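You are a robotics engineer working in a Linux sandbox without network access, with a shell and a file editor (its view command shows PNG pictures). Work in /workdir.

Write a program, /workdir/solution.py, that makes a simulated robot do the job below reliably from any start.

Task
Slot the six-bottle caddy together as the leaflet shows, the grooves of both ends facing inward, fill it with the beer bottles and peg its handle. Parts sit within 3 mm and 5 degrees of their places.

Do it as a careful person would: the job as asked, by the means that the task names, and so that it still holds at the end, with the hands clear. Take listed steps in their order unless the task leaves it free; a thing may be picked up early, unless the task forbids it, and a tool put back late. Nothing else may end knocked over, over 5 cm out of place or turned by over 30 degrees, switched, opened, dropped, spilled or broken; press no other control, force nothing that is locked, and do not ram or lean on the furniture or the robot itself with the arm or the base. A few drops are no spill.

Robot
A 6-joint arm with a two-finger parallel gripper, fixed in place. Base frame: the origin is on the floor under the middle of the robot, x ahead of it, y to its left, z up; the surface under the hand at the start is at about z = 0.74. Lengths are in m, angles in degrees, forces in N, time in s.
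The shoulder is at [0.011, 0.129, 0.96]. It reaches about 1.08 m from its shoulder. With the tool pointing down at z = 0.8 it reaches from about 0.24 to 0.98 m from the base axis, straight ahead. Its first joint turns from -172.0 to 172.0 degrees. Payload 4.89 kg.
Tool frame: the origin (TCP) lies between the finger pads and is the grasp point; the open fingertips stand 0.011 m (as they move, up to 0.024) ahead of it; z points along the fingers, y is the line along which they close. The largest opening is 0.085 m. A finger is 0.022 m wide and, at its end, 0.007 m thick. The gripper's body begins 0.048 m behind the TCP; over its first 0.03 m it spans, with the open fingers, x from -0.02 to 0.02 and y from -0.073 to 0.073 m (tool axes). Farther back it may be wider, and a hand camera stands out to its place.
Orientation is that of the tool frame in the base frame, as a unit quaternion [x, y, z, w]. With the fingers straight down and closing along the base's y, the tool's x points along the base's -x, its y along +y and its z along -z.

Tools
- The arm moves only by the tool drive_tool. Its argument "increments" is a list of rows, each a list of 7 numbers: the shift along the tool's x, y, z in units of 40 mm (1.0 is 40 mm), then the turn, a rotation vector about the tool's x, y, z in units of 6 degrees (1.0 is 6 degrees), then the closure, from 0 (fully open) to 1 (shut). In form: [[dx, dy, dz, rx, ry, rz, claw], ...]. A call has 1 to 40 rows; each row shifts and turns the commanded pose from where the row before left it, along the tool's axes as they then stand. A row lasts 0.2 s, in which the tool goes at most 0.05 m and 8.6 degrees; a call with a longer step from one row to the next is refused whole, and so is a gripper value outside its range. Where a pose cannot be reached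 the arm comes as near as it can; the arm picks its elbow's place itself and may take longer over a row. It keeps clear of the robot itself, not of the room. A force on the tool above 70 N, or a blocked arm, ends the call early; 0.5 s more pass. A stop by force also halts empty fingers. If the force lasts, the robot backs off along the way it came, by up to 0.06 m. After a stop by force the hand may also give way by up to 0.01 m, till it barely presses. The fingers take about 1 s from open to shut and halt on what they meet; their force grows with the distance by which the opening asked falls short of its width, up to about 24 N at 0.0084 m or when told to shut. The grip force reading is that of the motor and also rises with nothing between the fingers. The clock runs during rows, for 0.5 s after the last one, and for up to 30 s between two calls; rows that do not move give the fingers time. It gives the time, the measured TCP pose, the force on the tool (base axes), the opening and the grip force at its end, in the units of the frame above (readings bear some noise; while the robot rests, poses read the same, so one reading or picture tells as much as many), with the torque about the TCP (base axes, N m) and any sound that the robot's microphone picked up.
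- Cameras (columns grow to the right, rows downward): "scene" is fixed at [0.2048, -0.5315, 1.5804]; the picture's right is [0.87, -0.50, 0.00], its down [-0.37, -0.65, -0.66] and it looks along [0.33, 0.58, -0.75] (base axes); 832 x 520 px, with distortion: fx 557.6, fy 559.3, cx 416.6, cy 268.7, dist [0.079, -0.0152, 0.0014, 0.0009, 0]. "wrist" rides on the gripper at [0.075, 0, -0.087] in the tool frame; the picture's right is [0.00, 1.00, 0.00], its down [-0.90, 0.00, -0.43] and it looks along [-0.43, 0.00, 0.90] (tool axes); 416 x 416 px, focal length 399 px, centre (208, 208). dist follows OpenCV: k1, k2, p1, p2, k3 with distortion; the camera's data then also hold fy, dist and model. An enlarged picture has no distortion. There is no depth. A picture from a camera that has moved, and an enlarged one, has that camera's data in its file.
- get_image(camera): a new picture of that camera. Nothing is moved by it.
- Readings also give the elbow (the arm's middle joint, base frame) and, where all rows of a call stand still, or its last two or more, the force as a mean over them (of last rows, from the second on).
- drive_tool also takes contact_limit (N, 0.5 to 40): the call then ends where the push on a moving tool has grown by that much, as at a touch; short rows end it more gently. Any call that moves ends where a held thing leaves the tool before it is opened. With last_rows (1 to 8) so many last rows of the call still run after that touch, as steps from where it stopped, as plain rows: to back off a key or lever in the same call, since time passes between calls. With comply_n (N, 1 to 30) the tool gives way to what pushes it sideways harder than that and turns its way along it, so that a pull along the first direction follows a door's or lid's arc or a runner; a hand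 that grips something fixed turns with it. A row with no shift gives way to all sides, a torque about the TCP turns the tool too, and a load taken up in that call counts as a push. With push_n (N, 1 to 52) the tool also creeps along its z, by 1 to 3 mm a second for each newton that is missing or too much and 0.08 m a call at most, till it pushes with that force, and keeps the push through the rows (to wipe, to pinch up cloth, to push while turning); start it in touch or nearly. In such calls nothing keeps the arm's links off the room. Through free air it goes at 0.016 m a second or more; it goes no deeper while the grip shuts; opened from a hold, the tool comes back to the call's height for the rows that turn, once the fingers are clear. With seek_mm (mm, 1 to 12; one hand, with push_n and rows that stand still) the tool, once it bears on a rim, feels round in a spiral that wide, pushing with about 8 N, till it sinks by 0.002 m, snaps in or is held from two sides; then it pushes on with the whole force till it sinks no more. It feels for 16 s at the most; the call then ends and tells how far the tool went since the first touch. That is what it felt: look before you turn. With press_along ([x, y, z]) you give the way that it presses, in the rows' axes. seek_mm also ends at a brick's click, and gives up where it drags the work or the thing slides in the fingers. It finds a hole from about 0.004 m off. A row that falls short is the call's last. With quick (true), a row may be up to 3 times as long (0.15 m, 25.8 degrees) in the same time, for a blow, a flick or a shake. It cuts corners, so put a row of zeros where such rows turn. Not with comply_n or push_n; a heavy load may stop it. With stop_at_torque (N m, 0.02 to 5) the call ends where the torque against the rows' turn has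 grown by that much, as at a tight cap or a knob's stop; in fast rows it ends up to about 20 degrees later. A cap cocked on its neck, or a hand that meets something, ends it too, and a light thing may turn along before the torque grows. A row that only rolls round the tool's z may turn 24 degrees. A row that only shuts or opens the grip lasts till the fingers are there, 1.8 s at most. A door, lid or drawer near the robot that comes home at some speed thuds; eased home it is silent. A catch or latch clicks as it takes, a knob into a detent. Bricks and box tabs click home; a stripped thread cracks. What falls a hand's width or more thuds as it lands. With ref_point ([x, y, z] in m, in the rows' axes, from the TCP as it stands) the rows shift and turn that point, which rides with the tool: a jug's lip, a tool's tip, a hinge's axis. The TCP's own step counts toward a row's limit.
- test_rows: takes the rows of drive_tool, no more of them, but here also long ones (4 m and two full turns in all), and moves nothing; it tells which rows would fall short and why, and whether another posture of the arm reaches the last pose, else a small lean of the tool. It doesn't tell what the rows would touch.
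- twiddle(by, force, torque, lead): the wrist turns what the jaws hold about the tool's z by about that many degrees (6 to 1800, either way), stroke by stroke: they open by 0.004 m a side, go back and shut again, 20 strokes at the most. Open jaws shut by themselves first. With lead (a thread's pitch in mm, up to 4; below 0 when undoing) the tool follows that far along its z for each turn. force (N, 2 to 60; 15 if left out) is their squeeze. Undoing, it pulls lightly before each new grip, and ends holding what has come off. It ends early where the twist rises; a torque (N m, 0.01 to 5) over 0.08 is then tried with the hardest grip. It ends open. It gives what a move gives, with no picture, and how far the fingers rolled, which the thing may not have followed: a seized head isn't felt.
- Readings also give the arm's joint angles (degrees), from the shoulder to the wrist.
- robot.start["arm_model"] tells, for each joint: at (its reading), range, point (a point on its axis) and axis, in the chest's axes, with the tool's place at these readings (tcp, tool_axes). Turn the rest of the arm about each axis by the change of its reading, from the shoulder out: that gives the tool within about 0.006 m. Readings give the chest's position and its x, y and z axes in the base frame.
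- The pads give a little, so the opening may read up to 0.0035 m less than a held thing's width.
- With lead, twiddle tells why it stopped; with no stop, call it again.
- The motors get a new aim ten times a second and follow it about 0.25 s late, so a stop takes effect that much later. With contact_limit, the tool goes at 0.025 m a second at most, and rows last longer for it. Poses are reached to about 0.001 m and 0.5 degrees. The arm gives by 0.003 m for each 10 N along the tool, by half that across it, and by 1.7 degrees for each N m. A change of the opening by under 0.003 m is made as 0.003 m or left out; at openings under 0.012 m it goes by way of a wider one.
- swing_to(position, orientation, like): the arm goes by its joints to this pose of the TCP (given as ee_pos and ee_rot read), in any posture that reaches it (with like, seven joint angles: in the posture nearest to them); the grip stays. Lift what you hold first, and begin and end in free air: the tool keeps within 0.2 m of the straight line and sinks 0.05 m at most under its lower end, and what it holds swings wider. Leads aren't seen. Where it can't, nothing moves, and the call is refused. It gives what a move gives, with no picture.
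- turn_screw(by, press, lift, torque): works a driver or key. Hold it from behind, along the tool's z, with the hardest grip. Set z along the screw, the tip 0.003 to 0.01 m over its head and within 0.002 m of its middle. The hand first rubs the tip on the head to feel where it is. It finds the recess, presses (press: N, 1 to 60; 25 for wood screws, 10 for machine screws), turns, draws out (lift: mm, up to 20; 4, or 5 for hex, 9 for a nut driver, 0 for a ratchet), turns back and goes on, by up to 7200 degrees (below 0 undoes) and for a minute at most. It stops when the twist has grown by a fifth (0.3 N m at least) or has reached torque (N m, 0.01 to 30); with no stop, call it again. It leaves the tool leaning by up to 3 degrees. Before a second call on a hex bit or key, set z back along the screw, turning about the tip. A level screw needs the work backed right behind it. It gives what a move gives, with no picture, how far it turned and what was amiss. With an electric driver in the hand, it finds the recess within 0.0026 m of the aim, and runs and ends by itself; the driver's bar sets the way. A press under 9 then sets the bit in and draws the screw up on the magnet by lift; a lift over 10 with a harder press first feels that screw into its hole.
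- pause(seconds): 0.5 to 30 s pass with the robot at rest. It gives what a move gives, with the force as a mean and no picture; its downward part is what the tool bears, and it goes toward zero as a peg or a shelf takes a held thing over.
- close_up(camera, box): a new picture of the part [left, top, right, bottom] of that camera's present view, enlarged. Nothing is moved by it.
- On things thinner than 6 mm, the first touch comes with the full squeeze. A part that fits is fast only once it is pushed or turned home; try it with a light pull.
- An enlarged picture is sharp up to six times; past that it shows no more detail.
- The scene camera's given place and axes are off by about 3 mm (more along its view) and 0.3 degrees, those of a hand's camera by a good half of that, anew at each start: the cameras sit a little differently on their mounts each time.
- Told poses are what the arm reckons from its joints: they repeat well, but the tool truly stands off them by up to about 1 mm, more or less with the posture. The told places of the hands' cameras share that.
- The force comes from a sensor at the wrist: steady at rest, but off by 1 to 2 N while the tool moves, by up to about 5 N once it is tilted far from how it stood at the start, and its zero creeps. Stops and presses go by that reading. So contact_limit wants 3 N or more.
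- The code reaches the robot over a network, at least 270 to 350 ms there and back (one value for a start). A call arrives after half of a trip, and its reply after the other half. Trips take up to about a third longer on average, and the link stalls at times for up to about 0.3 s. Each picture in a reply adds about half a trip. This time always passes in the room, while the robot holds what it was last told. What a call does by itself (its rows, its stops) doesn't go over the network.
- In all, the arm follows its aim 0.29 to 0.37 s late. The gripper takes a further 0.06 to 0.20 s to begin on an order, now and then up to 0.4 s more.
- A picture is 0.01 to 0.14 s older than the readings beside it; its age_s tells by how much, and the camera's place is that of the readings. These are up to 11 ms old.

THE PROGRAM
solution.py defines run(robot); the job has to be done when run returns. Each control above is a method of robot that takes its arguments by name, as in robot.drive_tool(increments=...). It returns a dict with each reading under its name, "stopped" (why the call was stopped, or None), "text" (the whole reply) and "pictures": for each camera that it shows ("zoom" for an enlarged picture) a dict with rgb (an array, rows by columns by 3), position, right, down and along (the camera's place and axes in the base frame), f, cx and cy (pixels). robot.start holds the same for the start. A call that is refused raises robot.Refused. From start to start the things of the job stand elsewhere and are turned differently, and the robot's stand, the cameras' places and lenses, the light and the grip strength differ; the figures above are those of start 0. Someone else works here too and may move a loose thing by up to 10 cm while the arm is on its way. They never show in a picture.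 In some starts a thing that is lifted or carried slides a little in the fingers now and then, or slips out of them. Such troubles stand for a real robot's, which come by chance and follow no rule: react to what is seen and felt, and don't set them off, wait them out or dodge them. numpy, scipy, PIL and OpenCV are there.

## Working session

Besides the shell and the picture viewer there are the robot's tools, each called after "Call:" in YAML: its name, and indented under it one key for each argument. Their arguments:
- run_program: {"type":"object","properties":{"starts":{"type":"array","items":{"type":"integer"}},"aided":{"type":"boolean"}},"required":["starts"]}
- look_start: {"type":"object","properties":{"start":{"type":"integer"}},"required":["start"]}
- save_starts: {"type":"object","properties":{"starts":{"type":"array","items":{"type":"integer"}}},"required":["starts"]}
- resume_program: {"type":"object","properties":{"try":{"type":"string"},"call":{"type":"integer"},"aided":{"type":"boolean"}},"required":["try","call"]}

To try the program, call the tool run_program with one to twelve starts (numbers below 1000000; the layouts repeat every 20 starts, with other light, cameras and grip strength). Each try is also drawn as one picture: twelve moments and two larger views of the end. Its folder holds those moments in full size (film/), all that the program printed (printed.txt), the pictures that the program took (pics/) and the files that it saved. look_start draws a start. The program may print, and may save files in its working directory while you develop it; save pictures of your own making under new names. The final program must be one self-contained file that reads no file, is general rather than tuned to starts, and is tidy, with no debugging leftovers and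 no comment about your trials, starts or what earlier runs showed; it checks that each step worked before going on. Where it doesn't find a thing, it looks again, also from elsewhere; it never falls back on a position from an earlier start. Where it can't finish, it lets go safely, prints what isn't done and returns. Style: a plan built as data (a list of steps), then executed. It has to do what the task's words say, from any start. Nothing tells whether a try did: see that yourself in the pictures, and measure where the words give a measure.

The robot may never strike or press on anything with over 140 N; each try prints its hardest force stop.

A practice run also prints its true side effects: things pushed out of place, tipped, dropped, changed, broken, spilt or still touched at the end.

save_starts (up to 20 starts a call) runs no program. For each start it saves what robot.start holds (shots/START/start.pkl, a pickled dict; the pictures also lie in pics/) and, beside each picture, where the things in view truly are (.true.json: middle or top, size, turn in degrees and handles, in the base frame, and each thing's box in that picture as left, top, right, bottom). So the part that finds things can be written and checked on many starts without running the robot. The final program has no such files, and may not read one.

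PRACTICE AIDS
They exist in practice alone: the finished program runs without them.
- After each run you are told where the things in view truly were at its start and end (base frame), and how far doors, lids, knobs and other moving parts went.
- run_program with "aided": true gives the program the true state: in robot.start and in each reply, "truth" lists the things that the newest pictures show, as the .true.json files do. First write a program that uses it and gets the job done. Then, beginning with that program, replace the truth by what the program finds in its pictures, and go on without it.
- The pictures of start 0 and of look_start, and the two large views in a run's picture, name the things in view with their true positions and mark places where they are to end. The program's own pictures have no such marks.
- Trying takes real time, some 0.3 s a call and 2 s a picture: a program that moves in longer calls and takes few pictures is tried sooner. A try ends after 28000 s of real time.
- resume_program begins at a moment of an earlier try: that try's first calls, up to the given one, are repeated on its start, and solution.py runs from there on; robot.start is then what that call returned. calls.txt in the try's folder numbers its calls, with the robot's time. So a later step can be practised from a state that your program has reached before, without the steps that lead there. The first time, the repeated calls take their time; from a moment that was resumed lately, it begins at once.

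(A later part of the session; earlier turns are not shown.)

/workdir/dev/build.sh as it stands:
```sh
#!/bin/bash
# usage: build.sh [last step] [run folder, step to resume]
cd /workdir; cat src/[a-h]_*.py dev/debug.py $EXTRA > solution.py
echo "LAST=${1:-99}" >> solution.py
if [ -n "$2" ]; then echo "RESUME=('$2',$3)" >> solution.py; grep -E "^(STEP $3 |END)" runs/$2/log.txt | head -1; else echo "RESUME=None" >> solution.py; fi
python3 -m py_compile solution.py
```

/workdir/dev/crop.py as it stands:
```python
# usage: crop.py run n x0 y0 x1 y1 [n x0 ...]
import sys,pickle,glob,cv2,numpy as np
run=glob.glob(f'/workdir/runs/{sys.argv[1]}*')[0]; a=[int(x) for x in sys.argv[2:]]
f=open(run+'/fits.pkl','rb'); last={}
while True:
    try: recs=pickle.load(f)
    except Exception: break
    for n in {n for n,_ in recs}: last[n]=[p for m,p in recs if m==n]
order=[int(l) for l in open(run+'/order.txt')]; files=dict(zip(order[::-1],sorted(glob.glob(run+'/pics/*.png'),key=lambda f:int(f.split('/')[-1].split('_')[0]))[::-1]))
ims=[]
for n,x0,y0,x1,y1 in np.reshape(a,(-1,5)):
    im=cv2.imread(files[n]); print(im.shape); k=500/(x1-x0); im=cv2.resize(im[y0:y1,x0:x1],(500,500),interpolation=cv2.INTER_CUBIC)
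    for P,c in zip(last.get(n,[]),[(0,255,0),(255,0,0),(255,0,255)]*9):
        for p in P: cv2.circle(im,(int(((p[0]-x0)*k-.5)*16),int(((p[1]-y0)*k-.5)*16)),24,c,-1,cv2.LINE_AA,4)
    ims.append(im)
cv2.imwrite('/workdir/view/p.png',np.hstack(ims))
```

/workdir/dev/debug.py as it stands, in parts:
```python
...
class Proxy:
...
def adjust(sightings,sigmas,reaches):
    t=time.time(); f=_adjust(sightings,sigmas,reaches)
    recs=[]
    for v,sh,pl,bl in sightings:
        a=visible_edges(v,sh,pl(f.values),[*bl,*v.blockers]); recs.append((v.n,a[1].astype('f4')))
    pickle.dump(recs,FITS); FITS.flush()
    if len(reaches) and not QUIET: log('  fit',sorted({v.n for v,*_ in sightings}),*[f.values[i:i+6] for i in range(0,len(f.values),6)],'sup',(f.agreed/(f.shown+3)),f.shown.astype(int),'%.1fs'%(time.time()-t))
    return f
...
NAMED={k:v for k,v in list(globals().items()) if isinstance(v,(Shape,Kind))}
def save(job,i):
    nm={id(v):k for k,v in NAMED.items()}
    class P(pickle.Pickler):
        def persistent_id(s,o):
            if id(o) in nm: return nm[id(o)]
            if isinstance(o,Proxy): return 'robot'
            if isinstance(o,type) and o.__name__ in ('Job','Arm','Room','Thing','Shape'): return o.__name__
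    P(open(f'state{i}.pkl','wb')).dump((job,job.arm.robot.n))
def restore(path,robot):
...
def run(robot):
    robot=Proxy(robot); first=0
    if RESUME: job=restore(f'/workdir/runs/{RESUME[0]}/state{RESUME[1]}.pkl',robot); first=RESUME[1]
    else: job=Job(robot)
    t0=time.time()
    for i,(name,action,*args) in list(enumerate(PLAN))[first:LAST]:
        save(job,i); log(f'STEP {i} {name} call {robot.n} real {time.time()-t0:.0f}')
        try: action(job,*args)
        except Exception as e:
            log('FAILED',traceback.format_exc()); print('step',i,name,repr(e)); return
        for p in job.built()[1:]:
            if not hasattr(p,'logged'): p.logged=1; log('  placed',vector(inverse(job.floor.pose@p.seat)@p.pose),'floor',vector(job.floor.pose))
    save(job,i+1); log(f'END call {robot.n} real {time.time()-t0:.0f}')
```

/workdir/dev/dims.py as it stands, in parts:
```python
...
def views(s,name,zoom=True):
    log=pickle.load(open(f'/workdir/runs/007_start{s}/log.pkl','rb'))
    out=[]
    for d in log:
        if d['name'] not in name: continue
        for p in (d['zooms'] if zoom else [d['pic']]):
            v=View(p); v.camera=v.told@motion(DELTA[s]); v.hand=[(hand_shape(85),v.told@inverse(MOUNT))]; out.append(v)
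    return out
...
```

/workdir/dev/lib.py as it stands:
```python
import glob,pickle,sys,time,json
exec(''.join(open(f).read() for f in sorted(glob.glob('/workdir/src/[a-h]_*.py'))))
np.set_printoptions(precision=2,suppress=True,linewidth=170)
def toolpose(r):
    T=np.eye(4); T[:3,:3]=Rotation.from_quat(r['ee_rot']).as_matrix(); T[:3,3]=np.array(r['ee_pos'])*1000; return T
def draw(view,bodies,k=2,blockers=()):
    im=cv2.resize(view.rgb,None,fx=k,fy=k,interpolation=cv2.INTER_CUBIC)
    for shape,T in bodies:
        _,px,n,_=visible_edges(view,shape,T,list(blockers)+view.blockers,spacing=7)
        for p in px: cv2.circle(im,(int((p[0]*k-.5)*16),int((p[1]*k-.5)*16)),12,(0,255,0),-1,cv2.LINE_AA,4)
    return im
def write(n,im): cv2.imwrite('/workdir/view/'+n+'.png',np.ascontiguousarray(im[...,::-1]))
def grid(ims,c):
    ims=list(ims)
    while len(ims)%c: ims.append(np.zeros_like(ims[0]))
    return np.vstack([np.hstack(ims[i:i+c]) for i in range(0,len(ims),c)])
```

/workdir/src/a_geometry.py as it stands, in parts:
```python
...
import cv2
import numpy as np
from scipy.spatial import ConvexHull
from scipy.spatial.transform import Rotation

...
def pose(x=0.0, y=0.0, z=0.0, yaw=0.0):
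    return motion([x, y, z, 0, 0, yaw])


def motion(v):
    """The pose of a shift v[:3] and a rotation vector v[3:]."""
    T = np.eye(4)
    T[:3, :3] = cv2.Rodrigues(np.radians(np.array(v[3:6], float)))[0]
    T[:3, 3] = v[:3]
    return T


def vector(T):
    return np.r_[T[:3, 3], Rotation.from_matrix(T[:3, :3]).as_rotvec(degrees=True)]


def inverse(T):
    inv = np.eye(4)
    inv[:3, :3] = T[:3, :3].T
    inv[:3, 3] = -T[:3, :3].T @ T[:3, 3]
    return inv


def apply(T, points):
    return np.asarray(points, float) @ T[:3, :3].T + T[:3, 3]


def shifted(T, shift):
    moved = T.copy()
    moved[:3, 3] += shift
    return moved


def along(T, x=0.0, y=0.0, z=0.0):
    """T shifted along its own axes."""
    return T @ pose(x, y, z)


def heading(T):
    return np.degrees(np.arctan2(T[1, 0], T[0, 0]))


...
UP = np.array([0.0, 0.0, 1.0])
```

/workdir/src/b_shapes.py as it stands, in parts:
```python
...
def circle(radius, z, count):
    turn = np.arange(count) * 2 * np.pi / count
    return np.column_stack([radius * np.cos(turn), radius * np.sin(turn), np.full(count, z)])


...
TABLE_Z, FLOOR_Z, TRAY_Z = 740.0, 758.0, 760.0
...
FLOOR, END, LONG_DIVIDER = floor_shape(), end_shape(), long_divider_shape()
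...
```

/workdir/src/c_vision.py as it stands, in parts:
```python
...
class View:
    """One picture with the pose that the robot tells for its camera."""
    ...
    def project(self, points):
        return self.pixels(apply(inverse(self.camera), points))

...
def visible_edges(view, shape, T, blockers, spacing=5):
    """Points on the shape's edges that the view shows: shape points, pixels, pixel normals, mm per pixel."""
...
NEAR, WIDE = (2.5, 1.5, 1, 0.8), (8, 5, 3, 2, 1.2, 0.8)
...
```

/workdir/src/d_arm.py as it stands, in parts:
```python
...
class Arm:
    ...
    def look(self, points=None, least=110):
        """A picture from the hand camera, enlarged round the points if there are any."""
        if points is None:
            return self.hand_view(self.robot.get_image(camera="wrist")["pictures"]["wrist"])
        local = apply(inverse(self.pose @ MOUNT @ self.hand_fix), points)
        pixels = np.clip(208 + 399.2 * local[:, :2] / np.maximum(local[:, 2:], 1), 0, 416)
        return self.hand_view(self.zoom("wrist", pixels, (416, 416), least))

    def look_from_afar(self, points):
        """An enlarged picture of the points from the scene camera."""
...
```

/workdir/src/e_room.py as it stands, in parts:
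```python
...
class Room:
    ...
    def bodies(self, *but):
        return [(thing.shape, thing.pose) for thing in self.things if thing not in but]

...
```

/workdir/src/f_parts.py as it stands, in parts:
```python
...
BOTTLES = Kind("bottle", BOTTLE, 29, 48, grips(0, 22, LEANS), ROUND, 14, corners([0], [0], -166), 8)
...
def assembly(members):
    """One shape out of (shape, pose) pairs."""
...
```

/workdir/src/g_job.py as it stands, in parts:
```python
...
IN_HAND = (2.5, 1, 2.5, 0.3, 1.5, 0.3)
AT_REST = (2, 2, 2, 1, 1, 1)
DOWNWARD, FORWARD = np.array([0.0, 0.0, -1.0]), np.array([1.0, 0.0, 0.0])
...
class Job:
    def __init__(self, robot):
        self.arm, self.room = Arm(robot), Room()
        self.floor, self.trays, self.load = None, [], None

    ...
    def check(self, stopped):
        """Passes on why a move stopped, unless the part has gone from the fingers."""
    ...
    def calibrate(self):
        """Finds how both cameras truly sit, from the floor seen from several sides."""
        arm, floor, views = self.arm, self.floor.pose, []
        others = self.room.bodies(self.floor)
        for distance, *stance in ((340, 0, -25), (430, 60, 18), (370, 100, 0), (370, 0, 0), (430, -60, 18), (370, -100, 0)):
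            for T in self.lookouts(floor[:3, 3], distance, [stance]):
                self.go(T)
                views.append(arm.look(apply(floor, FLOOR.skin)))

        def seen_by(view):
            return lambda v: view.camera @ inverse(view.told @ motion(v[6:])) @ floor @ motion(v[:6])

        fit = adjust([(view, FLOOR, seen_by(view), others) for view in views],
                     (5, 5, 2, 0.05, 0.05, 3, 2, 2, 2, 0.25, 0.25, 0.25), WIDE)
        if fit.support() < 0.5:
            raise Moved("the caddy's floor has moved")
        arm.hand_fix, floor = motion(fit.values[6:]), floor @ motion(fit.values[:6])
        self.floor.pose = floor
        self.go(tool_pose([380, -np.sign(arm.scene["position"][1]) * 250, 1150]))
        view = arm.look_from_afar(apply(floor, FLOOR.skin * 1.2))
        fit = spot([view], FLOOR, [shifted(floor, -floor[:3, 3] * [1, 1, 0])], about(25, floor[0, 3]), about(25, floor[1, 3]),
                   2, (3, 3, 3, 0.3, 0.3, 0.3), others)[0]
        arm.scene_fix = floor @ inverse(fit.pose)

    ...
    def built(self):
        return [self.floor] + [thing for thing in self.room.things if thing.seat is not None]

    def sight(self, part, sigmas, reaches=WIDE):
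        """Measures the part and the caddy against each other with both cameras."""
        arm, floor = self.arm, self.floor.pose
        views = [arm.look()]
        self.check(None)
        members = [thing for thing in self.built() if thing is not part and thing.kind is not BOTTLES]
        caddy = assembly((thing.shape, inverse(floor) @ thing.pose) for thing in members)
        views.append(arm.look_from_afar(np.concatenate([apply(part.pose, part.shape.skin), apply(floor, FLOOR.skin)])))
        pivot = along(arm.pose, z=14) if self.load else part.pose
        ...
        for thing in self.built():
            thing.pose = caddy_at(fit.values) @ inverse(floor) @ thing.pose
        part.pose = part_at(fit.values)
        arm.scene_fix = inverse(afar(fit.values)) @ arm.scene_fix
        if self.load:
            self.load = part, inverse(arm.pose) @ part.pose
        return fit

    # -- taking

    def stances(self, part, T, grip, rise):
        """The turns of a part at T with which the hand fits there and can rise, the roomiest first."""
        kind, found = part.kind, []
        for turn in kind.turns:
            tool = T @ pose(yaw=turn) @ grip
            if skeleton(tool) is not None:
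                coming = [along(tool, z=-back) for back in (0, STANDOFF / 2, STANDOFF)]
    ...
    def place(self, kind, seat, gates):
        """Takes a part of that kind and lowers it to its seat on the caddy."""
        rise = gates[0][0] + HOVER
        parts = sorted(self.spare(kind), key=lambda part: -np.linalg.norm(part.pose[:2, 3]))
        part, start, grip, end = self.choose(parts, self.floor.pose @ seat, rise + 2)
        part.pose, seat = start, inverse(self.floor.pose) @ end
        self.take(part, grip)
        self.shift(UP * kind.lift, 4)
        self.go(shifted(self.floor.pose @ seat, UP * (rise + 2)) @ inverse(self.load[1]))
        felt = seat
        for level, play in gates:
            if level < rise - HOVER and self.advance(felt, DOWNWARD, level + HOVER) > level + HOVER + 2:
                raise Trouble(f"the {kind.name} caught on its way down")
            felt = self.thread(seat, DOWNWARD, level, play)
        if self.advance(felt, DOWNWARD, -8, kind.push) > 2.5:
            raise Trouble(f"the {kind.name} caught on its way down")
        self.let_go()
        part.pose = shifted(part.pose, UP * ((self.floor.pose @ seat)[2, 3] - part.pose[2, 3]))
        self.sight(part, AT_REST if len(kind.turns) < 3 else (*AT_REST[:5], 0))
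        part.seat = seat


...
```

```bash
cd /workdir && sed -n '/^STEP 3/,/^STEP 4/p' runs/016_start0/log.txt | cut -c1-170 | tail -52; cat > /tmp/s.py <<'E'
exec(open('/workdir/dev/lib.py').read())
import __main__
def load(path):
    class U(pickle.Unpickler):
        def persistent_load(s,k): return None if k=='robot' else globals()[k]
    return U(open(path,'rb')).load()[0]
for i in (8,9,10,11,12,13):
    R=load(f'/workdir/runs/016_start0/state{i}.pkl').floor.pose[:3,:3]; print(i,np.abs(R.T@R-np.eye(3)).max())
E
python3 /tmp/s.py; python3 dev/crop.py 016 95 170 5 250 85 103 170 5 250 85 112 170 5 250 85
```

```text
STEP 3 maple slat call 84 real 0
  choose [615.52 425.04 778.72] grip [0] roll 27 -39
   d85 t195 r1 [536.2  39.3 980.4] F [-0.2 -0.4  0. ] M [ 0.   -0.02 -0.01] w21.6    
   d86 t204 r40 [587.4 425.1 889.2] F [ 1.1 -0.6  0.7] M [-0.01 -0.03  0.01] w21.6    
   d87 t206 r3 [587.4 425.4 832.4] F [ 0.8 -0.5 -0.1] M [-0.01 -0.02  0.01] w21.6    
  fit [88] [-0.   -0.2   0.49  0.    0.   -0.15] sup [0.98] [162] 0.1s
   d89 t209 r9 [588.1 424.8 787. ] F [0.1 0.3 0.4] M [-0.02 -0.03  0.01] w21.6 {'contact_limit': 6}   
  fit [90] [-0.    0.16 -0.15  0.    0.    0.07] sup [0.98] [130] 0.1s
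   d91 t211 r1 [588.1 424.7 787.2] F [-0.4 -1.4  0.9] M [-0.16 -0.01 -0.  ] w6.1    
   d92 t213 r4 [588.1 424.8 802.6] F [ 0.1 -0.7 -0.4] M [-0.01 -0.   -0.  ] w6.1    
   d93 t222 r40 [632.2  11.8 900. ] F [ 0.2 -0.4  0.4] M [-0.01 -0.01  0.01] w6.1    
   d94 t223 r2 [632.6  11.8 893.5] F [-0.2 -0.2 -0.1] M [-0.03 -0.02  0.01] w6.1    
  fit [95, 96] [ 0.13  0.43 -0.15 -0.    0.   -0.03] [ 1.06  0.65 -0.7  -0.04 -0.12 -0.04] [-0.   -0.35  0.01 -0.04  0.    0.01] sup [0.96 0.95 0.98 0.96] [202 100 410  7
   d97 t227 r5 [633.2  13.1 889.9] F [ 0.5 -0.5  0.3] M [-0.01 -0.02  0.01] w6.1    
   d99 t230 r4 [633.8  13.5 889.8] F [ 0.9 -0.7 -0.7] M [-0.01 -0.01  0.01] w6.1    
  align 100 [-0.17  0.08 95.33 -0.16  0.18 94.17]
   d101 t231 r2 [633.9  13.3 883. ] F [ 0.7 -0.3  2.5] M [-0.09  0.09  0.02] w6.1    
  feel False level 90.0 left 87.8 miss [-0.1  -0.1  88.85 -0.11 -0.22 86.73]
   d102 t233 r3 [633.3  13.6 889.1] F [ 0.9 -0.9 -0.9] M [-0.02 -0.01  0.  ] w6.1    
  fit [103, 104] [-0.23 -0.04 -0.1  -0.    0.   -0.02] [-0.12  0.   -0.14 -0.03 -0.02 -0.02] [ 0.19  0.01  0.14 -0.03  0.    0.02] sup [0.96 0.94 0.98 0.96] [181 100 408 
   d105 t236 r4 [634.4  13.1 890.3] F [ 0.2 -0.3  0.5] M [-0.02 -0.02  0.  ] w6.1    
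   d106 t238 r4 [633.3  12.9 890.3] F [ 0.8 -0.8  0.2] M [-0.   -0.02  0.01] w6.1    
   d107 t240 r4 [634.3  12.2 889.9] F [ 0.4 -0.5 -0.6] M [-0.02 -0.01  0.  ] w6.1    
   d108 t242 r4 [633.2  12.5 889.9] F [1.  0.1 0.4] M [-0.01 -0.    0.  ] w6.1    
  align 108 [-0.49 -0.07 95.54 -0.47  0.07 94.43]
   d109 t243 r2 [633.2  12.7 882.7] F [ 0.  -1.1  1.1] M [-0.08  0.03  0.01] w6.1    
   d110 t244 r2 [633.4  12.8 876.6] F [ 0.8 -0.7  3.7] M [-0.04  0.13 -0.02] w6.1    
  feel False level 90.0 left 81.5 miss [-0.42  0.15 82.75 -0.42 -0.01 80.23]
   d111 t246 r5 [633.8  12.4 888.4] F [ 0.3 -0.9 -1. ] M [ 0.01 -0.    0.02] w6.1    
  fit [112, 113] [ 0.46  0.47 -0.08  0.    0.   -0.01] [ 1.83 -0.02 -1.61  0.03  3.21 -0.04] [-0.27 -0.39 -0.2  -0.02 -0.    0.  ] sup [0.97 0.91 0.99 0.93] [179 104 405 
   d114 t250 r6 [634.6  13.4 889. ] F [ 0.4 -0.5 -0.6] M [-0.02 -0.    0.  ] w6.1    
   d116 t252 r4 [634.7  14.  887.7] F [ 0.  -0.2 -0.1] M [-0.02  0.   -0.  ] w6.1    
   d118 t255 r4 [634.7  13.9 887.5] F [ 0.6 -0.9 -0.4] M [-0.03 -0.    0.  ] w6.1    
   d120 t257 r4 [634.8  13.4 888.6] F [ 0.2 -0.4 -0.4] M [-0.03 -0.01 -0.  ] w6.1    
   d122 t259 r4 [634.8  13.7 888.6] F [ 0.4 -0.3 -0.2] M [-0.02  0.    0.01] w6.1    
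   d124 t262 r4 [635.   14.2 887.3] F [-0.2 -1.1  0. ] M [-0.03  0.01  0.  ] w6.1    
   d126 t264 r4 [635.1  14.1 888.3] F [ 0.2 -0.6  0.1] M [-0.02  0.01 -0.01] w6.1    
  align 127 [ 0.18  0.12 95.28  0.21  0.11 95.12]
   d128 t266 r2 [635.1  14.1 879.7] F [ 0.6 -0.8  0. ] M [-0.03  0.01 -0.01] w6.1    
   d129 t267 r2 [635.   13.9 874.4] F [ 0.2 -0.2  0.3] M [-0.03  0.02 -0.  ] w6.1    
  feel True level 90.0 left 81.3 miss [ 0.06  0.14 81.22  0.09 -0.27 81.37]
   d130 t273 r27 [635.   14.2 793.7] F [0.4 0.2 1. ] M [-0.01  0.13 -0.02] w6.1 {'contact_limit': 5} stopped in row 24: the force on the tool changed by as much  {'stoppe
  advance -8.0 -> 0.7
   d131 t275 r1 [635.1  14.1 793.7] F [ 0.7 -0.5  0.8] M [-0.01  0.    0.  ] w22.1    
   d132 t277 r6 [632.5  13.1 838.6] F [ 0.6  0.2 -0.5] M [-0.01 -0.   -0.  ] w22.1    
  fit [133, 134] [-0.11  0.03 -0.33 -0.   -0.   -0.01] [-0.    0.06  1.12 -0.59  0.06  0.05] [ 0.24 -0.01  0.14 -0.03  0.    0.02] sup [0.98 0.98 0.98 0.91] [212 158 248 
  placed [ 0.71 -0.12  1.44 -0.45 -0.23 -0.11] floor [626.24  85.54 759.01  -0.01   0.03  27.22]
STEP 4 maple slat call 134 real 67
8 1.1747638639647562e-08
9 1.0572873043734887e-07
10 2.854700268395405e-06
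11 0.00023124723824419213
12 0.018922712723424162
13 3.769741161636312
(416, 416, 3)
(416, 416, 3)
(416, 416, 3)
```

View /workdir/view/p.png

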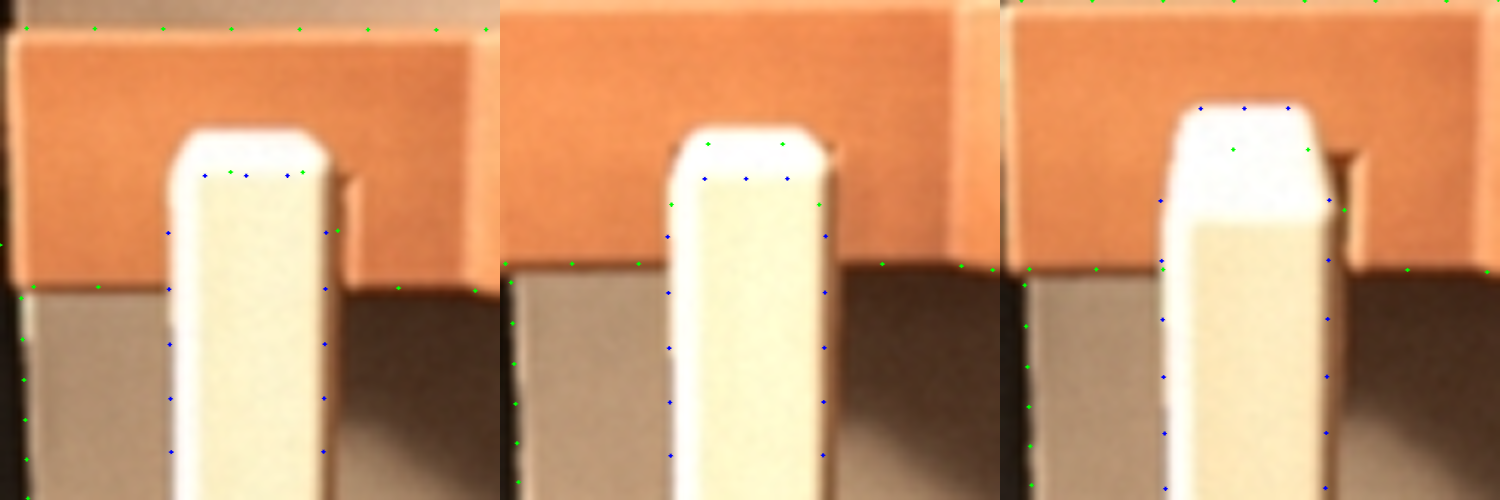

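```bash
cd /workdir && python3 - <<'E'
p='src/a_geometry.py'; s=open(p).read()
a=s.index('def inverse'); b=s.index('def apply')
s=s[:a]+s[b:]
s=s.replace('import numpy as np\n','import numpy as np\nfrom numpy.linalg import inv as inverse\n')
open(p,'w').write(s)
p='src/g_job.py'; s=open(p).read()
a=s.index('    def sight('); b=s.index('    # -- taking')
s=s[:a]+'''    def sight(self, part, sigmas):
        """Measures the part and the caddy against each other with both cameras."""
        near = self.arm.look()
        self.check(None)
        points = np.concatenate([apply(part.pose, part.shape.skin), apply(self.floor.pose, FLOOR.skin)])
        return self.match(part, sigmas, near, self.arm.look_from_afar(points))

    def match(self, part, sigmas, near, far):
        floor = self.floor.pose
        members = [thing for thing in self.built() if thing is not part and thing.kind is not BOTTLES]
        caddy = assembly((thing.shape, inverse(floor) @ thing.pose) for thing in members)
        others, start = self.room.bodies(part, *members), part.pose
        pivot = along(self.arm.pose, z=14) if self.load else start
        level = pose(*floor[:2, 3], self.floor_z, heading(floor))

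        def caddy_at(v):
            return level @ motion(v[:6])

        def part_at(v):
            return pivot @ motion(v[6:12]) @ inverse(pivot) @ start

        def afar(v):
            return level @ motion(v[12:]) @ inverse(level)

        fit = adjust([(near, caddy, caddy_at, others + [(part.shape, start)]),
                      (near, part.shape, part_at, others + [(caddy, floor)]),
                      (far, caddy, lambda v: afar(v) @ caddy_at(v), others + [(part.shape, start)]),
                      (far, part.shape, lambda v: afar(v) @ part_at(v), others + [(caddy, floor)])],
                     (1.5, 1.5, 0.7, 0.08, 0.08, 1, *sigmas, 1.5, 1.5, 1.5, 0.12, 0.12, 0.12), WIDE)
        for thing in self.built():
            thing.pose = caddy_at(fit.values) @ inverse(floor) @ thing.pose
        part.pose = part_at(fit.values)
        if self.load:
            self.load = part, inverse(self.arm.pose) @ part.pose
        return fit

'''+s[b:]
s=s.replace("        self.floor.pose = floor\n","        self.floor.pose, self.floor_z = floor, floor[2, 3]\n")
s=s.replace("self.floor, self.trays, self.load = None, [], None","self.floor, self.floor_z, self.trays, self.load = None, FLOOR_Z, [], None")
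s=s.replace("AT_REST = (2, 2, 2, 1, 1, 1)","AT_REST = (1.5, 1.5, 0.3, 0.1, 0.1, 0.5)")
s=s.replace('''        part.pose = shifted(part.pose, UP * ((self.floor.pose @ seat)[2, 3] - part.pose[2, 3]))
''','''        off = vector(inverse(self.floor.pose @ seat) @ part.pose)
        part.pose = self.floor.pose @ seat @ pose(*off[:2])
''')
open(p,'w').write(s)
p='dev/debug.py'; s=open(p).read()
s=s.replace('''def save(job,i):
''','''def save(job,i,extra=None):
''').replace('''    P(open(f'state{i}.pkl','wb')).dump((job,job.arm.robot.n))''','''    P(open(f'state{i}.pkl' if extra is None else f'{i}.pkl','wb')).dump((job,job.arm.robot.n if extra is None else extra))
View.__getstate__=lambda s:{k:v for k,v in s.__dict__.items() if k!='tone'}
_match=Job.match
def match(s,*a):
    save(s,f'match{a[2].n}',a); return _match(s,*a)
Job.match=match
_fit_pose=fit_pose
def fit_pose(views,*a):
    if len(views)==1 and JOB: save(JOB[0],f'pose{views[0].n}',(views,*a))
    return _fit_pose(views,*a)
JOB=[]''').replace("    t0=time.time()\n    for i,(name","    t0=time.time(); JOB.append(job)\n    if not hasattr(job,'floor_z'): job.floor_z=job.floor.pose[2,3]\n    for i,(name").replace("('Job','Arm','Room','Thing','Shape')","('Job','Arm','Room','Thing','Shape','View')")
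open(p,'w').write(s)
E
cat >> dev/lib.py <<'E'
def _setstate(s,d): s.__dict__.update(d); s.tone=cv2.GaussianBlur(np.sqrt(s.rgb.astype(np.float32)+8),(0,0),0.7)
View.__setstate__=_setstate
def load(path):
    class U(pickle.Unpickler):
        def persistent_load(s,k): return None if k=='robot' else globals()[k]
    return U(open(path,'rb')).load()
E
dev/build.sh 18 013_start0 3
```

```text
STEP 3 maple slat call 84 real 161
```

Call:
resume_program:
  try: "013_start0"
  call: 84

```text
start 0: the program ran to its end; ended at 762 s after 302 calls; force stops 0; side effects: caddy bottle5 is still touched; picture: runs/017_start0/film.png
truly, at the start (base frame, m): caddy floor middle [0.628, 0.085, 0.749], turned -153.0 degrees; caddy end middle [0.632, 0.508, 0.854], turned -90.0 degrees; handle peg middle [0.591, -0.368, 0.762], turned 30.0 degrees; caddy end middle [0.632, -0.336, 0.854], turned 90.0 degrees; maple slat middle [0.614, 0.424, 0.765], turned 0.0 degrees; maple slat middle [0.614, 0.322, 0.765], turned 0.0 degrees; red slat middle [0.614, 0.458, 0.765], turned 0.0 degrees; red slat middle [0.614, 0.356, 0.765], turned 0.0 degrees; maple slat middle [0.614, 0.288, 0.765], turned 0.0 degrees; maple slat middle [0.614, 0.39, 0.765], turned 0.0 degrees; long divider middle [0.435, 0.39, 0.784], turned -90.0 degrees; short divider middle [0.479, 0.463, 0.781], turned -90.0 degrees; short divider middle [0.479, 0.317, 0.781], turned -90.0 degrees; small beer bottle middle [0.472, -0.192, 0.837], turned -150.0 degrees; small beer bottle middle [0.572, -0.192, 0.837], turned -125.0 degrees; small beer bottle middle [0.672, -0.192, 0.837], turned -100.0 degrees
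truly, at the end (base frame, m): caddy floor middle [0.629, 0.082, 0.749], turned -152.0 degrees; caddy end middle [0.72, 0.129, 0.852], turned -152.0 degrees; handle peg middle [0.591, -0.368, 0.762], turned 30.0 degrees; caddy end middle [0.538, 0.035, 0.852], turned 27.0 degrees; handle peg middle [0.622, -0.132, 0.766], turned 90.0 degrees; maple slat middle [0.659, 0.023, 0.772], turned 27.0 degrees; maple slat middle [0.659, 0.023, 0.828], turned 28.0 degrees; red slat middle [0.659, 0.023, 0.8], turned 28.0 degrees; red slat middle [0.598, 0.14, 0.8], turned 28.0 degrees; maple slat middle [0.599, 0.141, 0.828], turned 28.0 degrees; maple slat middle [0.599, 0.141, 0.772], turned 27.0 degrees; long divider middle [0.629, 0.082, 0.785], turned -152.0 degrees; short divider middle [0.599, 0.066, 0.788], turned 117.0 degrees; short divider middle [0.659, 0.097, 0.788], turned 117.0 degrees; small beer bottle middle [0.472, -0.192, 0.837], turned -150.0 degrees; small beer bottle middle [0.572, -0.192, 0.837], turned -125.0 degrees
step 12 bottle Moved('the fingers missed the bottle')
```

```bash
cd /workdir && grep -E "placed|STEP|feel|advance" runs/017_start0/log.txt | cut -c1-130; sed -n '/^STEP 12/,$p' runs/017_start0/log.txt | cut -c1-190 | head -12; ls runs/017_start0/*.pkl | wc -l
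```

```text
STEP 3 maple slat call 84 real 0
  feel True level 90.0 left 81.9 miss [ 0.24  0.43 82.16  0.24 -0.08 81.74]
  advance -8.0 -> -0.3
  placed [ 0.91 -0.47  0.21  0.01  0.04  0.06] floor [625.86  85.01 759.25   0.    -0.01  27.17]
STEP 4 maple slat call 113 real 48
  feel True level 90.0 left 80.9 miss [ 0.47 -0.11 80.94  0.47 -0.35 80.89]
  advance -8.0 -> -0.9
  placed [ 0.6  -0.31  0.71 -0.02  0.01 -0.17] floor [626.    85.16 758.96   0.02  -0.02  27.14]
STEP 5 red slat call 145 real 96
  feel True level 62.0 left 52.5 miss [ 0.14  0.47 52.68  0.14  0.29 52.38]
  advance -8.0 -> -0.7
  placed [ 0.86  0.25 -0.13 -0.    0.    0.09] floor [625.81  84.92 759.47  -0.01  -0.02  27.17]
STEP 6 red slat call 176 real 141
  feel False level 62.0 left 60.1 miss [ 0.08  0.03 60.17  0.08 -0.1  60.13]
  feel True level 62.0 left 53.0 miss [ 0.12  0.7  53.08  0.12  0.4  52.91]
  advance -8.0 -> -0.1
  placed [-0.23 -0.28  0.61 -0.03 -0.   -0.04] floor [626.41  85.17 758.88   0.05  -0.01  27.2 ]
STEP 7 maple slat call 208 real 191
  feel True level 34.0 left 25.8 miss [-0.27 -0.15 25.53 -0.27 -0.07 26.07]
  advance -8.0 -> -1.2
  placed [-0.19 -0.37  0.19 -0.03 -0.02 -0.04] floor [626.14  84.76 759.14  -0.04   0.03  27.2 ]
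STEP 8 maple slat call 232 real 227
  feel True level 34.0 left 25.2 miss [ 0.08 -0.19 25.3   0.08 -1.02 25.15]
  advance -8.0 -> -1.3
  placed [ 0.5  -0.49  0.51  0.   -0.03 -0.02] floor [626.25  85.18 758.91   0.01   0.01  27.19]
STEP 9 long divider call 272 real 278
  feel True level 209.0 left 200.4 miss [ -0.21  -0.15 200.12  -0.21  -0.31 200.72]
  advance 11.0 -> 12.9
  feel True level 6.0 left 3.0 miss [ 0.3  -0.34  3.24  0.3  -0.6   2.81]
  advance -8.0 -> -4.3
  placed [-0.28  0.04 -0.37  0.01 -0.01  0.02] floor [625.85  84.9  759.33   0.    -0.01  27.31]
STEP 10 short divider call 304 real 328
  feel True level 84.0 left 74.3 miss [-0.63 -0.04 74.42 -0.63 -0.24 74.19]
  advance 65.0 -> 65.7
  feel False level 60.0 left 51.0 miss [-0.15  0.27 51.17 -0.15 -0.02 50.9 ]
  feel True level 60.0 left 51.2 miss [ 0.12  0.22 51.31  0.11 -0.25 51.04]
  advance 35.0 -> 35.4
  feel True level 30.0 left 21.1 miss [ 0.21 -0.09 21.23  0.21 -0.1  20.89]
  advance -8.0 -> -4.1
  placed [ 0.05 -0.28  0.04 -0.   -0.03 -0.02] floor [627.85  83.01 759.28   0.04   0.01  27.83]
STEP 11 short divider call 343 real 395
  feel True level 84.0 left 75.5 miss [-0.02 -0.41 75.58 -0.02 -0.7  75.38]
  advance 65.0 -> 64.6
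  feel True level 60.0 left 51.6 miss [ 0.08  0.26 51.29  0.07  0.08 51.84]
  advance 35.0 -> 35.0
  feel True level 30.0 left 21.0 miss [-0.12 -0.01 21.05 -0.12 -0.25 20.87]
  advance -8.0 -> 0.6
  placed [ 0.26 -0.08  0.   -0.01  0.   -0.1 ] floor [628.    82.76 759.37   0.09   0.01  27.78]
STEP 12 bottle call 380 real 451
STEP 12 bottle call 380 real 451
  choose [ 673.34 -266.35  919.51] grip [0] roll -5 -32
   d381 t749 r1 [681.4  51.8 867.5] F [ 0.8 -0.2 -1.2] M [-0.01  0.02 -0.04] w48.1    
   d382 t755 r29 [ 674.5 -267.3  965.5] F [ 0.3 -1.   0.4] M [-0.   -0.02  0.02] w48.1    
  fit [383] [-1.04 -0.93  0.3   0.    0.    0.  ] sup [0.57] [120] 0.1s
   d384 t759 r10 [ 673.1 -268.   920.2] F [ 0.6 -1.   0.6] M [-0.02 -0.01  0.02] w48.1 {'contact_limit': 6}   
  fit [385] [-0.92 -0.16  1.72  0.    0.    0.  ] sup [0.75] [178] 0.1s
   d386 t761 r1 [ 673.  -268.   920.5] F [ 0.6 -0.7  0.6] M [-0.05 -0.01  0.02] w25.2    
FAILED Traceback (most recent call last):
  File "solution.py", line 1213, in run
    try: action(job,*args)
         ~~~~~~^^^^^^^^^^^
56
```

```bash
cd /workdir && sed -n '/^STEP 9/,/^STEP 11/p' runs/017_start0/log.txt | cut -c1-175 | sed "s/{'contact_limit/{cl/; s/stopped in row.*/STOP/"; sed -n '/^STEP 6/,/^STEP 7/p' runs/017_start0/log.txt | grep -B4 -A3 "feel False" | cut -c1-175
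```

```text
STEP 9 long divider call 272 real 278
  choose [436.69 390.16 816.72] grip [0] roll -57 -31
   d273 t543 r1 [576.2 131.2 893.9] F [-0.6 -1.  -1. ] M [-0.01  0.01 -0.01] w26.0    
   d274 t549 r25 [435.9 403.5 861.1] F [-0.6 -0.1  0.8] M [-0.02 -0.02  0.  ] w26.0    
  fit [275] [-0.12  3.61  0.96  0.    0.   -0.14] sup [0.97] [218] 0.1s
   d276 t552 r10 [435.  404.9 816.2] F [ 0.  -0.9  0.5] M [-0.02  0.    0.  ] w26.0 {cl': 6}   
  fit [277] [-0.7   0.26  0.95  0.    0.   -0.01] sup [0.95] [158] 0.1s
   d278 t555 r1 [435.  404.9 816.3] F [ 0.3 -0.9  0.6] M [-0.02 -0.05  0.01] w8.8    
   d279 t557 r5 [434.3 404.8 831.8] F [ 0.  -0.8 -1.4] M [-0.   -0.02 -0.02] w8.8    
   d280 t564 r31 [ 642.4   92.  1033. ] F [ 1.2 -0.3 -0.2] M [-0.   -0.02  0.01] w8.8    
  fit [281, 282] [-0.62 -0.66 -0.24 -0.02 -0.    0.13] [-1.16  0.92  0.67  0.15 -0.08 -0.08] [ 0.91  0.36 -0.44  0.06  0.02  0.03] sup [0.93 0.89 0.97 0.86] [579 125 881 166] 
   d283 t567 r4 [ 640.4   90.6 1031.7] F [ 0.3 -1.4 -0.7] M [-0.01 -0.02 -0.01] w8.8    
  align 283 [  0.21   0.63 213.62   0.21   0.65 214.23]
   d284 t569 r2 [ 639.8   89.7 1023.5] F [ 0.7 -1.1 -0.7] M [-0.01 -0.01 -0.01] w8.8    
   d285 t570 r2 [ 640.4   89.7 1018.2] F [ 0.8 -1.  -0.6] M [-0.01 -0.02  0.01] w8.8    
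  feel True level 209.0 left 200.4 miss [ -0.21  -0.15 200.12  -0.21  -0.31 200.72]
   d286 t579 r40 [640.7  89.7 861.5] F [-0.2 -1.5  0.1] M [-0.   -0.03  0.01] w8.8 {cl': 4.0}   
   d287 t582 r8 [640.6  90.2 830.7] F [ 0.7 -0.9 -0.3] M [-0.01 -0.03 -0.01] w8.8 {cl': 4.0}   
  advance 11.0 -> 12.9
  fit [288, 289] [ 0.5   0.56 -0.42  0.01 -0.02 -0.01] [-1.2  -0.45  3.96  0.2   1.29  0.11] [ 0.65 -0.14 -0.75 -0.06 -0.01  0.01] sup [0.95 0.92 0.94 0.59] [325 119 851  44] 
   d290 t586 r5 [639.1  89.5 832.3] F [ 1.5  0.1 -0.2] M [-0.02 -0.02  0.01] w8.8    
   d292 t588 r4 [639.2  89.7 832.7] F [ 0.7 -0.8 -1.1] M [-0.02 -0.02 -0.  ] w8.8    
   d293 t590 r4 [639.8  90.8 833. ] F [ 1.  -1.  -0.7] M [-0.02 -0.03  0.01] w8.8    
   d294 t591 r4 [640.   89.4 832.8] F [ 0.3 -0.2 -0.6] M [-0.02 -0.02 -0.01] w8.8    
   d295 t593 r4 [640.1  89.7 832.3] F [ 0.5 -1.2 -0.5] M [-0.01 -0.02 -0.01] w8.8    
   d296 t595 r4 [639.   90.1 832.2] F [ 0.4 -0.6 -0.3] M [-0.01 -0.02 -0.02] w8.8    
   d297 t596 r4 [640.   89.7 832.9] F [ 1.  -0.9 -0.8] M [-0.01 -0.02 -0.01] w8.8    
   d298 t598 r4 [640.1  89.8 832.5] F [ 0.5 -0.3 -0.8] M [-0.02 -0.03 -0.01] w8.8    
  align 298 [ 0.3  -0.12 11.24  0.3  -0.38 10.81]
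   d299 t600 r2 [640.2  89.6 824.5] F [ 1.3 -0.9 -0.2] M [-0.02 -0.01  0.01] w8.8    
  feel True level 6.0 left 3.0 miss [ 0.3  -0.34  3.24  0.3  -0.6   2.81]
   d300 t602 r8 [640.6  90.4 817.1] F [ 1.2 -0.5  6.9] M [-0.15 -0.03 -0.  ] w8.8 {cl': 8}   
  advance -8.0 -> -4.3
   d301 t604 r1 [640.6  90.4 817.2] F [ 0.4 -0.4  0.8] M [-0.02 -0.01 -0.  ] w26.0    
   d302 t606 r6 [638.9  89.8 859.1] F [ 0.7 -1.  -0.7] M [-0.01 -0.02 -0.01] w26.0    
  fit [303, 304] [-0.36  0.04 -0.33  0.   -0.01  0.01] [-1.78  0.3  -0.28  0.    0.    0.02] [ 1.57  0.15 -1.71  0.01 -0.05  0.  ] sup [0.95 0.96 0.97 0.89] [464 212 899  63] 
  placed [-0.28  0.04 -0.37  0.01 -0.01  0.02] floor [625.85  84.9  759.33   0.    -0.01  27.31]
STEP 10 short divider call 304 real 328
  choose [480.33 463.37 810.72] grip [0] roll -43 42
   d305 t610 r1 [638.8  89.8 858.9] F [ 1.4 -1.1 -0.3] M [-0.03 -0.03 -0.01] w18.1    
   d306 t618 r37 [481.2 510.7 859.2] F [ 1.5 -1.9  0.8] M [ 0.01 -0.04  0.02] w18.1    
  fit [307] [-1.5   3.19 -0.41  0.    0.   -0.  ] sup [0.95] [126] 0.0s
   d308 t622 r10 [477.  491.7 818.3] F [ 2.6 -1.6  0.3] M [ 0.02 -0.06  0.01] w18.1 {cl': 6}   
  fit [309] [0.54 0.29 1.07 0.   0.   0.01] sup [0.98] [134] 0.0s
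   d310 t624 r1 [477.4 491.8 818.5] F [ 2.6 -1.3  0.9] M [ 0.02 -0.23  0.06] w9.2    
   d311 t626 r4 [477.5 491.7 834.4] F [ 1.8 -2.  -1. ] M [ 0.05 -0.05 -0.  ] w9.2    
   d312 t635 r40 [ 609.3   43.9 1027. ] F [ 0.3 -1.  -0.6] M [-0.05 -0.   -0.03] w8.8    
   d313 t638 r9 [610.2  43.2 920.6] F [ 1.7 -1.1  0.4] M [-0.05 -0.02 -0.03] w8.8    
  fit [314, 315] [ 0.54 -0.71 -0.48  0.08  0.01 -0.04] [-0.14  0.62  2.36  0.12 -0.41 -0.25] [ 0.64  0.68 -1.01 -0.02 -0.03  0.  ] sup [0.87 0.88 0.95 0.  ] [654 112 557   0] 
   d316 t641 r5 [611.1  40.7 917.1] F [ 0.4 -1.4  0.1] M [-0.05 -0.01 -0.03] w8.8    
  align 317 [-0.43 -0.14 88.92 -0.43 -0.34 88.69]
   d318 t643 r2 [611.4  40.8 909.6] F [ 1.4 -0.9 -0.8] M [-0.05 -0.   -0.02] w8.8    
   d319 t645 r2 [611.1  40.9 902.6] F [ 1.5 -1.5  0.1] M [-0.06  0.   -0.02] w8.8    
  feel True level 84.0 left 74.3 miss [-0.63 -0.04 74.42 -0.63 -0.24 74.19]
   d320 t646 r3 [611.2  40.9 894. ] F [ 0.2 -0.8  0.4] M [-0.06  0.01 -0.02] w8.8 {cl': 4.0}   
  advance 65.0 -> 65.7
  fit [321, 322] [ 0.04  0.06 -0.25  0.04 -0.    0.07] [ 0.06  0.04  0.75  0.01  0.01 -0.02] [-0.06  0.33 -0.3  -0.02  0.01 -0.02] sup [0.97 0.89 0.96 0.  ] [574 112 321   0] 
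   d323 t650 r4 [611.6  40.1 893.7] F [ 0.3 -1.4 -0.4] M [ 0.06  0.04 -0.04] w8.8    
  align 323 [-0.13  0.1  64.86 -0.14 -0.2  64.38]
   d324 t651 r2 [611.9  40.3 886.1] F [ 1.2 -0.5  0.1] M [ 0.04  0.02 -0.03] w8.8    
   d325 t652 r2 [611.7  40.4 880.2] F [ 0.6 -0.8  0. ] M [-0.05 -0.01 -0.03] w8.8    
  feel False level 60.0 left 51.0 miss [-0.15  0.27 51.17 -0.15 -0.02 50.9 ]
   d326 t654 r5 [611.5  40.5 894.1] F [ 0.4 -1.5 -1.2] M [-0.07  0.01 -0.04] w8.8    
  fit [327, 328] [ 0.01 -0.3  -0.36  0.04 -0.01  0.08] [ 0.01 -0.01  0.51 -0.02 -0.    0.04] [-0.1   0.25 -0.07 -0.02 -0.   -0.02] sup [0.97 0.89 0.95 0.  ] [574 111 320   0] 
   d329 t658 r4 [612.2  38.8 894.9] F [ 0.5 -0.5 -0.6] M [ 0.02  0.05 -0.03] w8.8    
  align 329 [ 0.27  0.32 65.71  0.27 -0.16 65.22]
   d330 t659 r2 [612.2  39.  886.2] F [ 0.3 -0.8 -0.3] M [ 0.    0.02 -0.03] w8.8    
   d331 t661 r2 [612.   39.1 880.7] F [ 0.1 -1.   0. ] M [-0.05  0.01 -0.02] w8.8    
  feel True level 60.0 left 51.2 miss [ 0.12  0.22 51.31  0.11 -0.25 51.04]
   d332 t663 r5 [611.9  39.3 864.9] F [ 0.6 -1.1 -0.1] M [-0.06  0.   -0.  ] w8.8 {cl': 4.0}   
  advance 35.0 -> 35.4
  fit [333, 334] [-0.26 -1.07 -0.35  0.01  0.    0.2 ] [-0.27  0.   -0.39 -0.02  0.21  0.04] [ 0.1   0.16 -0.06 -0.02 -0.01  0.01] sup [0.93 0.9  0.99 0.  ] [556 112 198   0] 
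   d335 t666 r4 [612.1  38.5 863.4] F [ 1.1 -0.6 -0.5] M [-0.05 -0.   -0.01] w8.8    
  align 336 [ 0.17 -0.05 34.46  0.17 -0.05 34.12]
   d337 t668 r2 [612.2  38.6 856.7] F [ 0.5 -0.9  0.2] M [-0.06 -0.01 -0.02] w8.8    
   d338 t670 r2 [612.1  38.7 850.3] F [ 1.3 -1.1 -0.6] M [-0.02 -0.05 -0.05] w8.8    
  feel True level 30.0 left 21.1 miss [ 0.21 -0.09 21.23  0.21 -0.1  20.89]
   d339 t673 r12 [612.2  40.  825.4] F [-0.4 -0.8  1. ] M [ 0.1   0.08 -0.02] w8.8 {cl': 5} STOP
  advance -8.0 -> -4.1
   d340 t674 r1 [612.7  39.6 825.3] F [ 0.6 -1.  -0.1] M [-0.01  0.01 -0.01] w18.1    
   d341 t677 r6 [620.8  22.1 866.4] F [ 0.3 -1.  -0.4] M [-0.02  0.02 -0.04] w18.1    
  fit [342, 343] [ 0.56 -0.59 -0.38  0.04  0.    0.21] [ 1.31 -0.12  0.01 -0.   -0.    0.19] [-0.25  0.15 -0.2  -0.01 -0.01  0.01] sup [0.9  0.97 0.99 0.  ] [622 128 201   0] 
  placed [ 0.05 -0.28  0.04 -0.   -0.03 -0.02] floor [627.85  83.01 759.28   0.04   0.01  27.83]
STEP 11 short divider call 343 real 395
   d186 t399 r5 [575.3 130.6 889.2] F [ 0.6 -0.5  0. ] M [-0.01  0.    0.01] w6.1    
   d187 t400 r4 [575.  130.8 890.4] F [0.5 0.1 0.2] M [-0.01 -0.01 -0.01] w6.1    
  align 187 [ 0.18  0.13 67.38  0.18  0.01 68.11]
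   d188 t402 r2 [575.1 130.7 882.9] F [0.7 0.1 3.6] M [ 0.01  0.16 -0.01] w6.1    
  feel False level 62.0 left 60.1 miss [ 0.08  0.03 60.17  0.08 -0.1  60.13]
   d189 t403 r3 [574.5 130.2 887.8] F [ 0.5 -0.8 -0.2] M [-0.   -0.02 -0.02] w6.1    
  fit [190, 191] [-0.02  0.16 -0.12  0.01 -0.03  0.06] [ 0.03  0.18 -0.41 -0.02 -0.05 -0.19] [ 0.41 -0.24 -0.7   0.02 -0.03  0.06] sup [0.95 0.96 0.95 0.86] [ 195  101 1029   
   d192 t407 r5 [575.3 130.9 890. ] F [ 0.7 -1.   0. ] M [-0.01 -0.01 -0.01] w6.1    
```

```bash
cd /workdir && ls runs/017_start0/ | grep match | sort -V | tr '\n' ' '; cat > dev/tips.py <<'E'
# usage: tips.py run n...  : replays match and shows the tip in both views
exec(open('/workdir/dev/lib.py').read())
run=glob.glob(f'/workdir/runs/{sys.argv[1]}*')[0]; ims=[]; ims2=[]
def crop(view,bodies,c,half,others):
    k=260/(2*half); M=np.array([[k,0,-(c[0]-half)*k+(k-1)/2],[0,k,-(c[1]-half)*k+(k-1)/2]])
    im=cv2.warpAffine(view.rgb,M,(260,260),flags=cv2.INTER_CUBIC)
    for (sh,T),col in zip(bodies,[(0,0,255)]+[(0,255,0)]*20):
        for p in visible_edges(view,sh,T,[b for b in bodies if b[0] is not sh or b[1] is not T]+view.blockers)[1]:
            q=(p-c+half)*k-.5; cv2.circle(im,(int(q[0]*16),int(q[1]*16)),20,col,-1,cv2.LINE_AA,4)
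    return im
for n in sys.argv[2:]:
    job,(part,sig,near,far)=load(f'{run}/match{n}.pkl'); t=time.time(); f=job.match(part,sig,near,far)
    print(n,f.values.reshape(-1,6)[:3].ravel(),f.agreed/(f.shown+1e-9),'%.1f'%(time.time()-t))
    bodies=[(part.shape,part.pose)]+[(t.shape,t.pose) for t in job.built() if t is not part]
    tips=apply(part.pose,part.kind.tips); tip=tips[np.argmin(np.linalg.norm(tips-near.camera[:3,3],axis=1))]
    ims.append(crop(near,bodies,near.project(tip),36,[])); cv2.putText(ims[-1],n,(3,14),0,.5,(255,255,0))
    ims2.append(crop(far,bodies,far.project(tip+[0,0,10]),60,[]))
write('p',grid(ims+ims2,len(ims)))
E
python3 dev/tips.py 017 95 121 153 184 190 216
```

```text
match95.pkl match112.pkl match121.pkl match144.pkl match154.pkl match175.pkl match184.pkl match190.pkl match207.pkl match216.pkl match231.pkl match240.pkl match271.pkl match281.pkl match288.pkl match303.pkl match314.pkl match321.pkl match327.pkl match333.pkl match342.pkl match353.pkl match360.pkl match370.pkl match379.pkl 95 [ 0.17  0.5  -0.37 -0.01  0.02 -0.02  1.18  0.61 -0.63 -0.07 -0.24 -0.05 -0.03 -0.42  0.22 -0.05  0.    0.01] [0.97 0.96 0.99 1.  ] 0.4
121 [ 0.65 -0.05 -0.02 -0.   -0.01  0.01  2.8   0.64 -0.74 -0.03  0.94 -0.08 -0.11 -0.41 -0.4   0.05 -0.    0.08] [0.98 0.93 0.99 0.98] 0.5Traceback (most recent call last):
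  File "/workdir/dev/tips.py", line 12, in <module>
    job,(part,sig,near,far)=load(f'{run}/match{n}.pkl'); t=time.time(); f=job.match(part,sig,near,far)
                            ~~~~^^^^^^^^^^^^^^^^^^^^^^^
  File "<string>", line 22, in load
FileNotFoundError: [Errno 2] No such file or directory: '/workdir/runs/017_start0/match153.pkl'
```

```bash
cd /workdir && python3 dev/tips.py 017 95 121 154 184 190 216 240
```

```text
95 [ 0.17  0.5  -0.37 -0.01  0.02 -0.02  1.18  0.61 -0.63 -0.07 -0.24 -0.05 -0.03 -0.42  0.22 -0.05  0.    0.01] [0.97 0.96 0.99 1.  ] 0.6
121 [ 0.65 -0.05 -0.02 -0.   -0.01  0.01  2.8   0.64 -0.74 -0.03  0.94 -0.08 -0.11 -0.41 -0.4   0.05 -0.    0.08] [0.98 0.93 0.99 0.98] 0.4
154 [ 0.15 -0.13 -0.36 -0.01 -0.02  0.06  1.31  0.71 -1.44 -0.05 -0.04 -0.08  0.35 -0.32 -0.27 -0.06 -0.02  0.04] [0.99 0.94 0.99 1.  ] 0.5
184 [ 0.57 -0.1  -0.06  0.01 -0.02 -0.    2.18  0.85 -1.87 -0.04 -0.26 -0.05  0.14 -0.2  -0.47  0.01 -0.02  0.08] [0.99 0.94 0.95 0.97] 0.5
190 [-0.02  0.16 -0.12  0.01 -0.03  0.06  0.03  0.18 -0.41 -0.02 -0.05 -0.19  0.41 -0.24 -0.7   0.02 -0.03  0.06] [0.97 0.99 0.95 0.91] 0.5
216 [-0.54  0.01 -0.37 -0.04  0.01 -0.    1.81  0.67  0.12  0.08 -0.08 -0.03  0.4  -0.32 -0.06 -0.09  0.01  0.07] [0.98 0.94 0.92 0.81] 0.5
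240 [ 0.51  0.38 -0.3   0.   -0.    0.06  3.57  0.62 -1.05  0.01  0.73 -0.07  0.03 -0.36 -0.31  0.04  0.01  0.07] [0.92 0.94 0.97 0.84] 0.5
```

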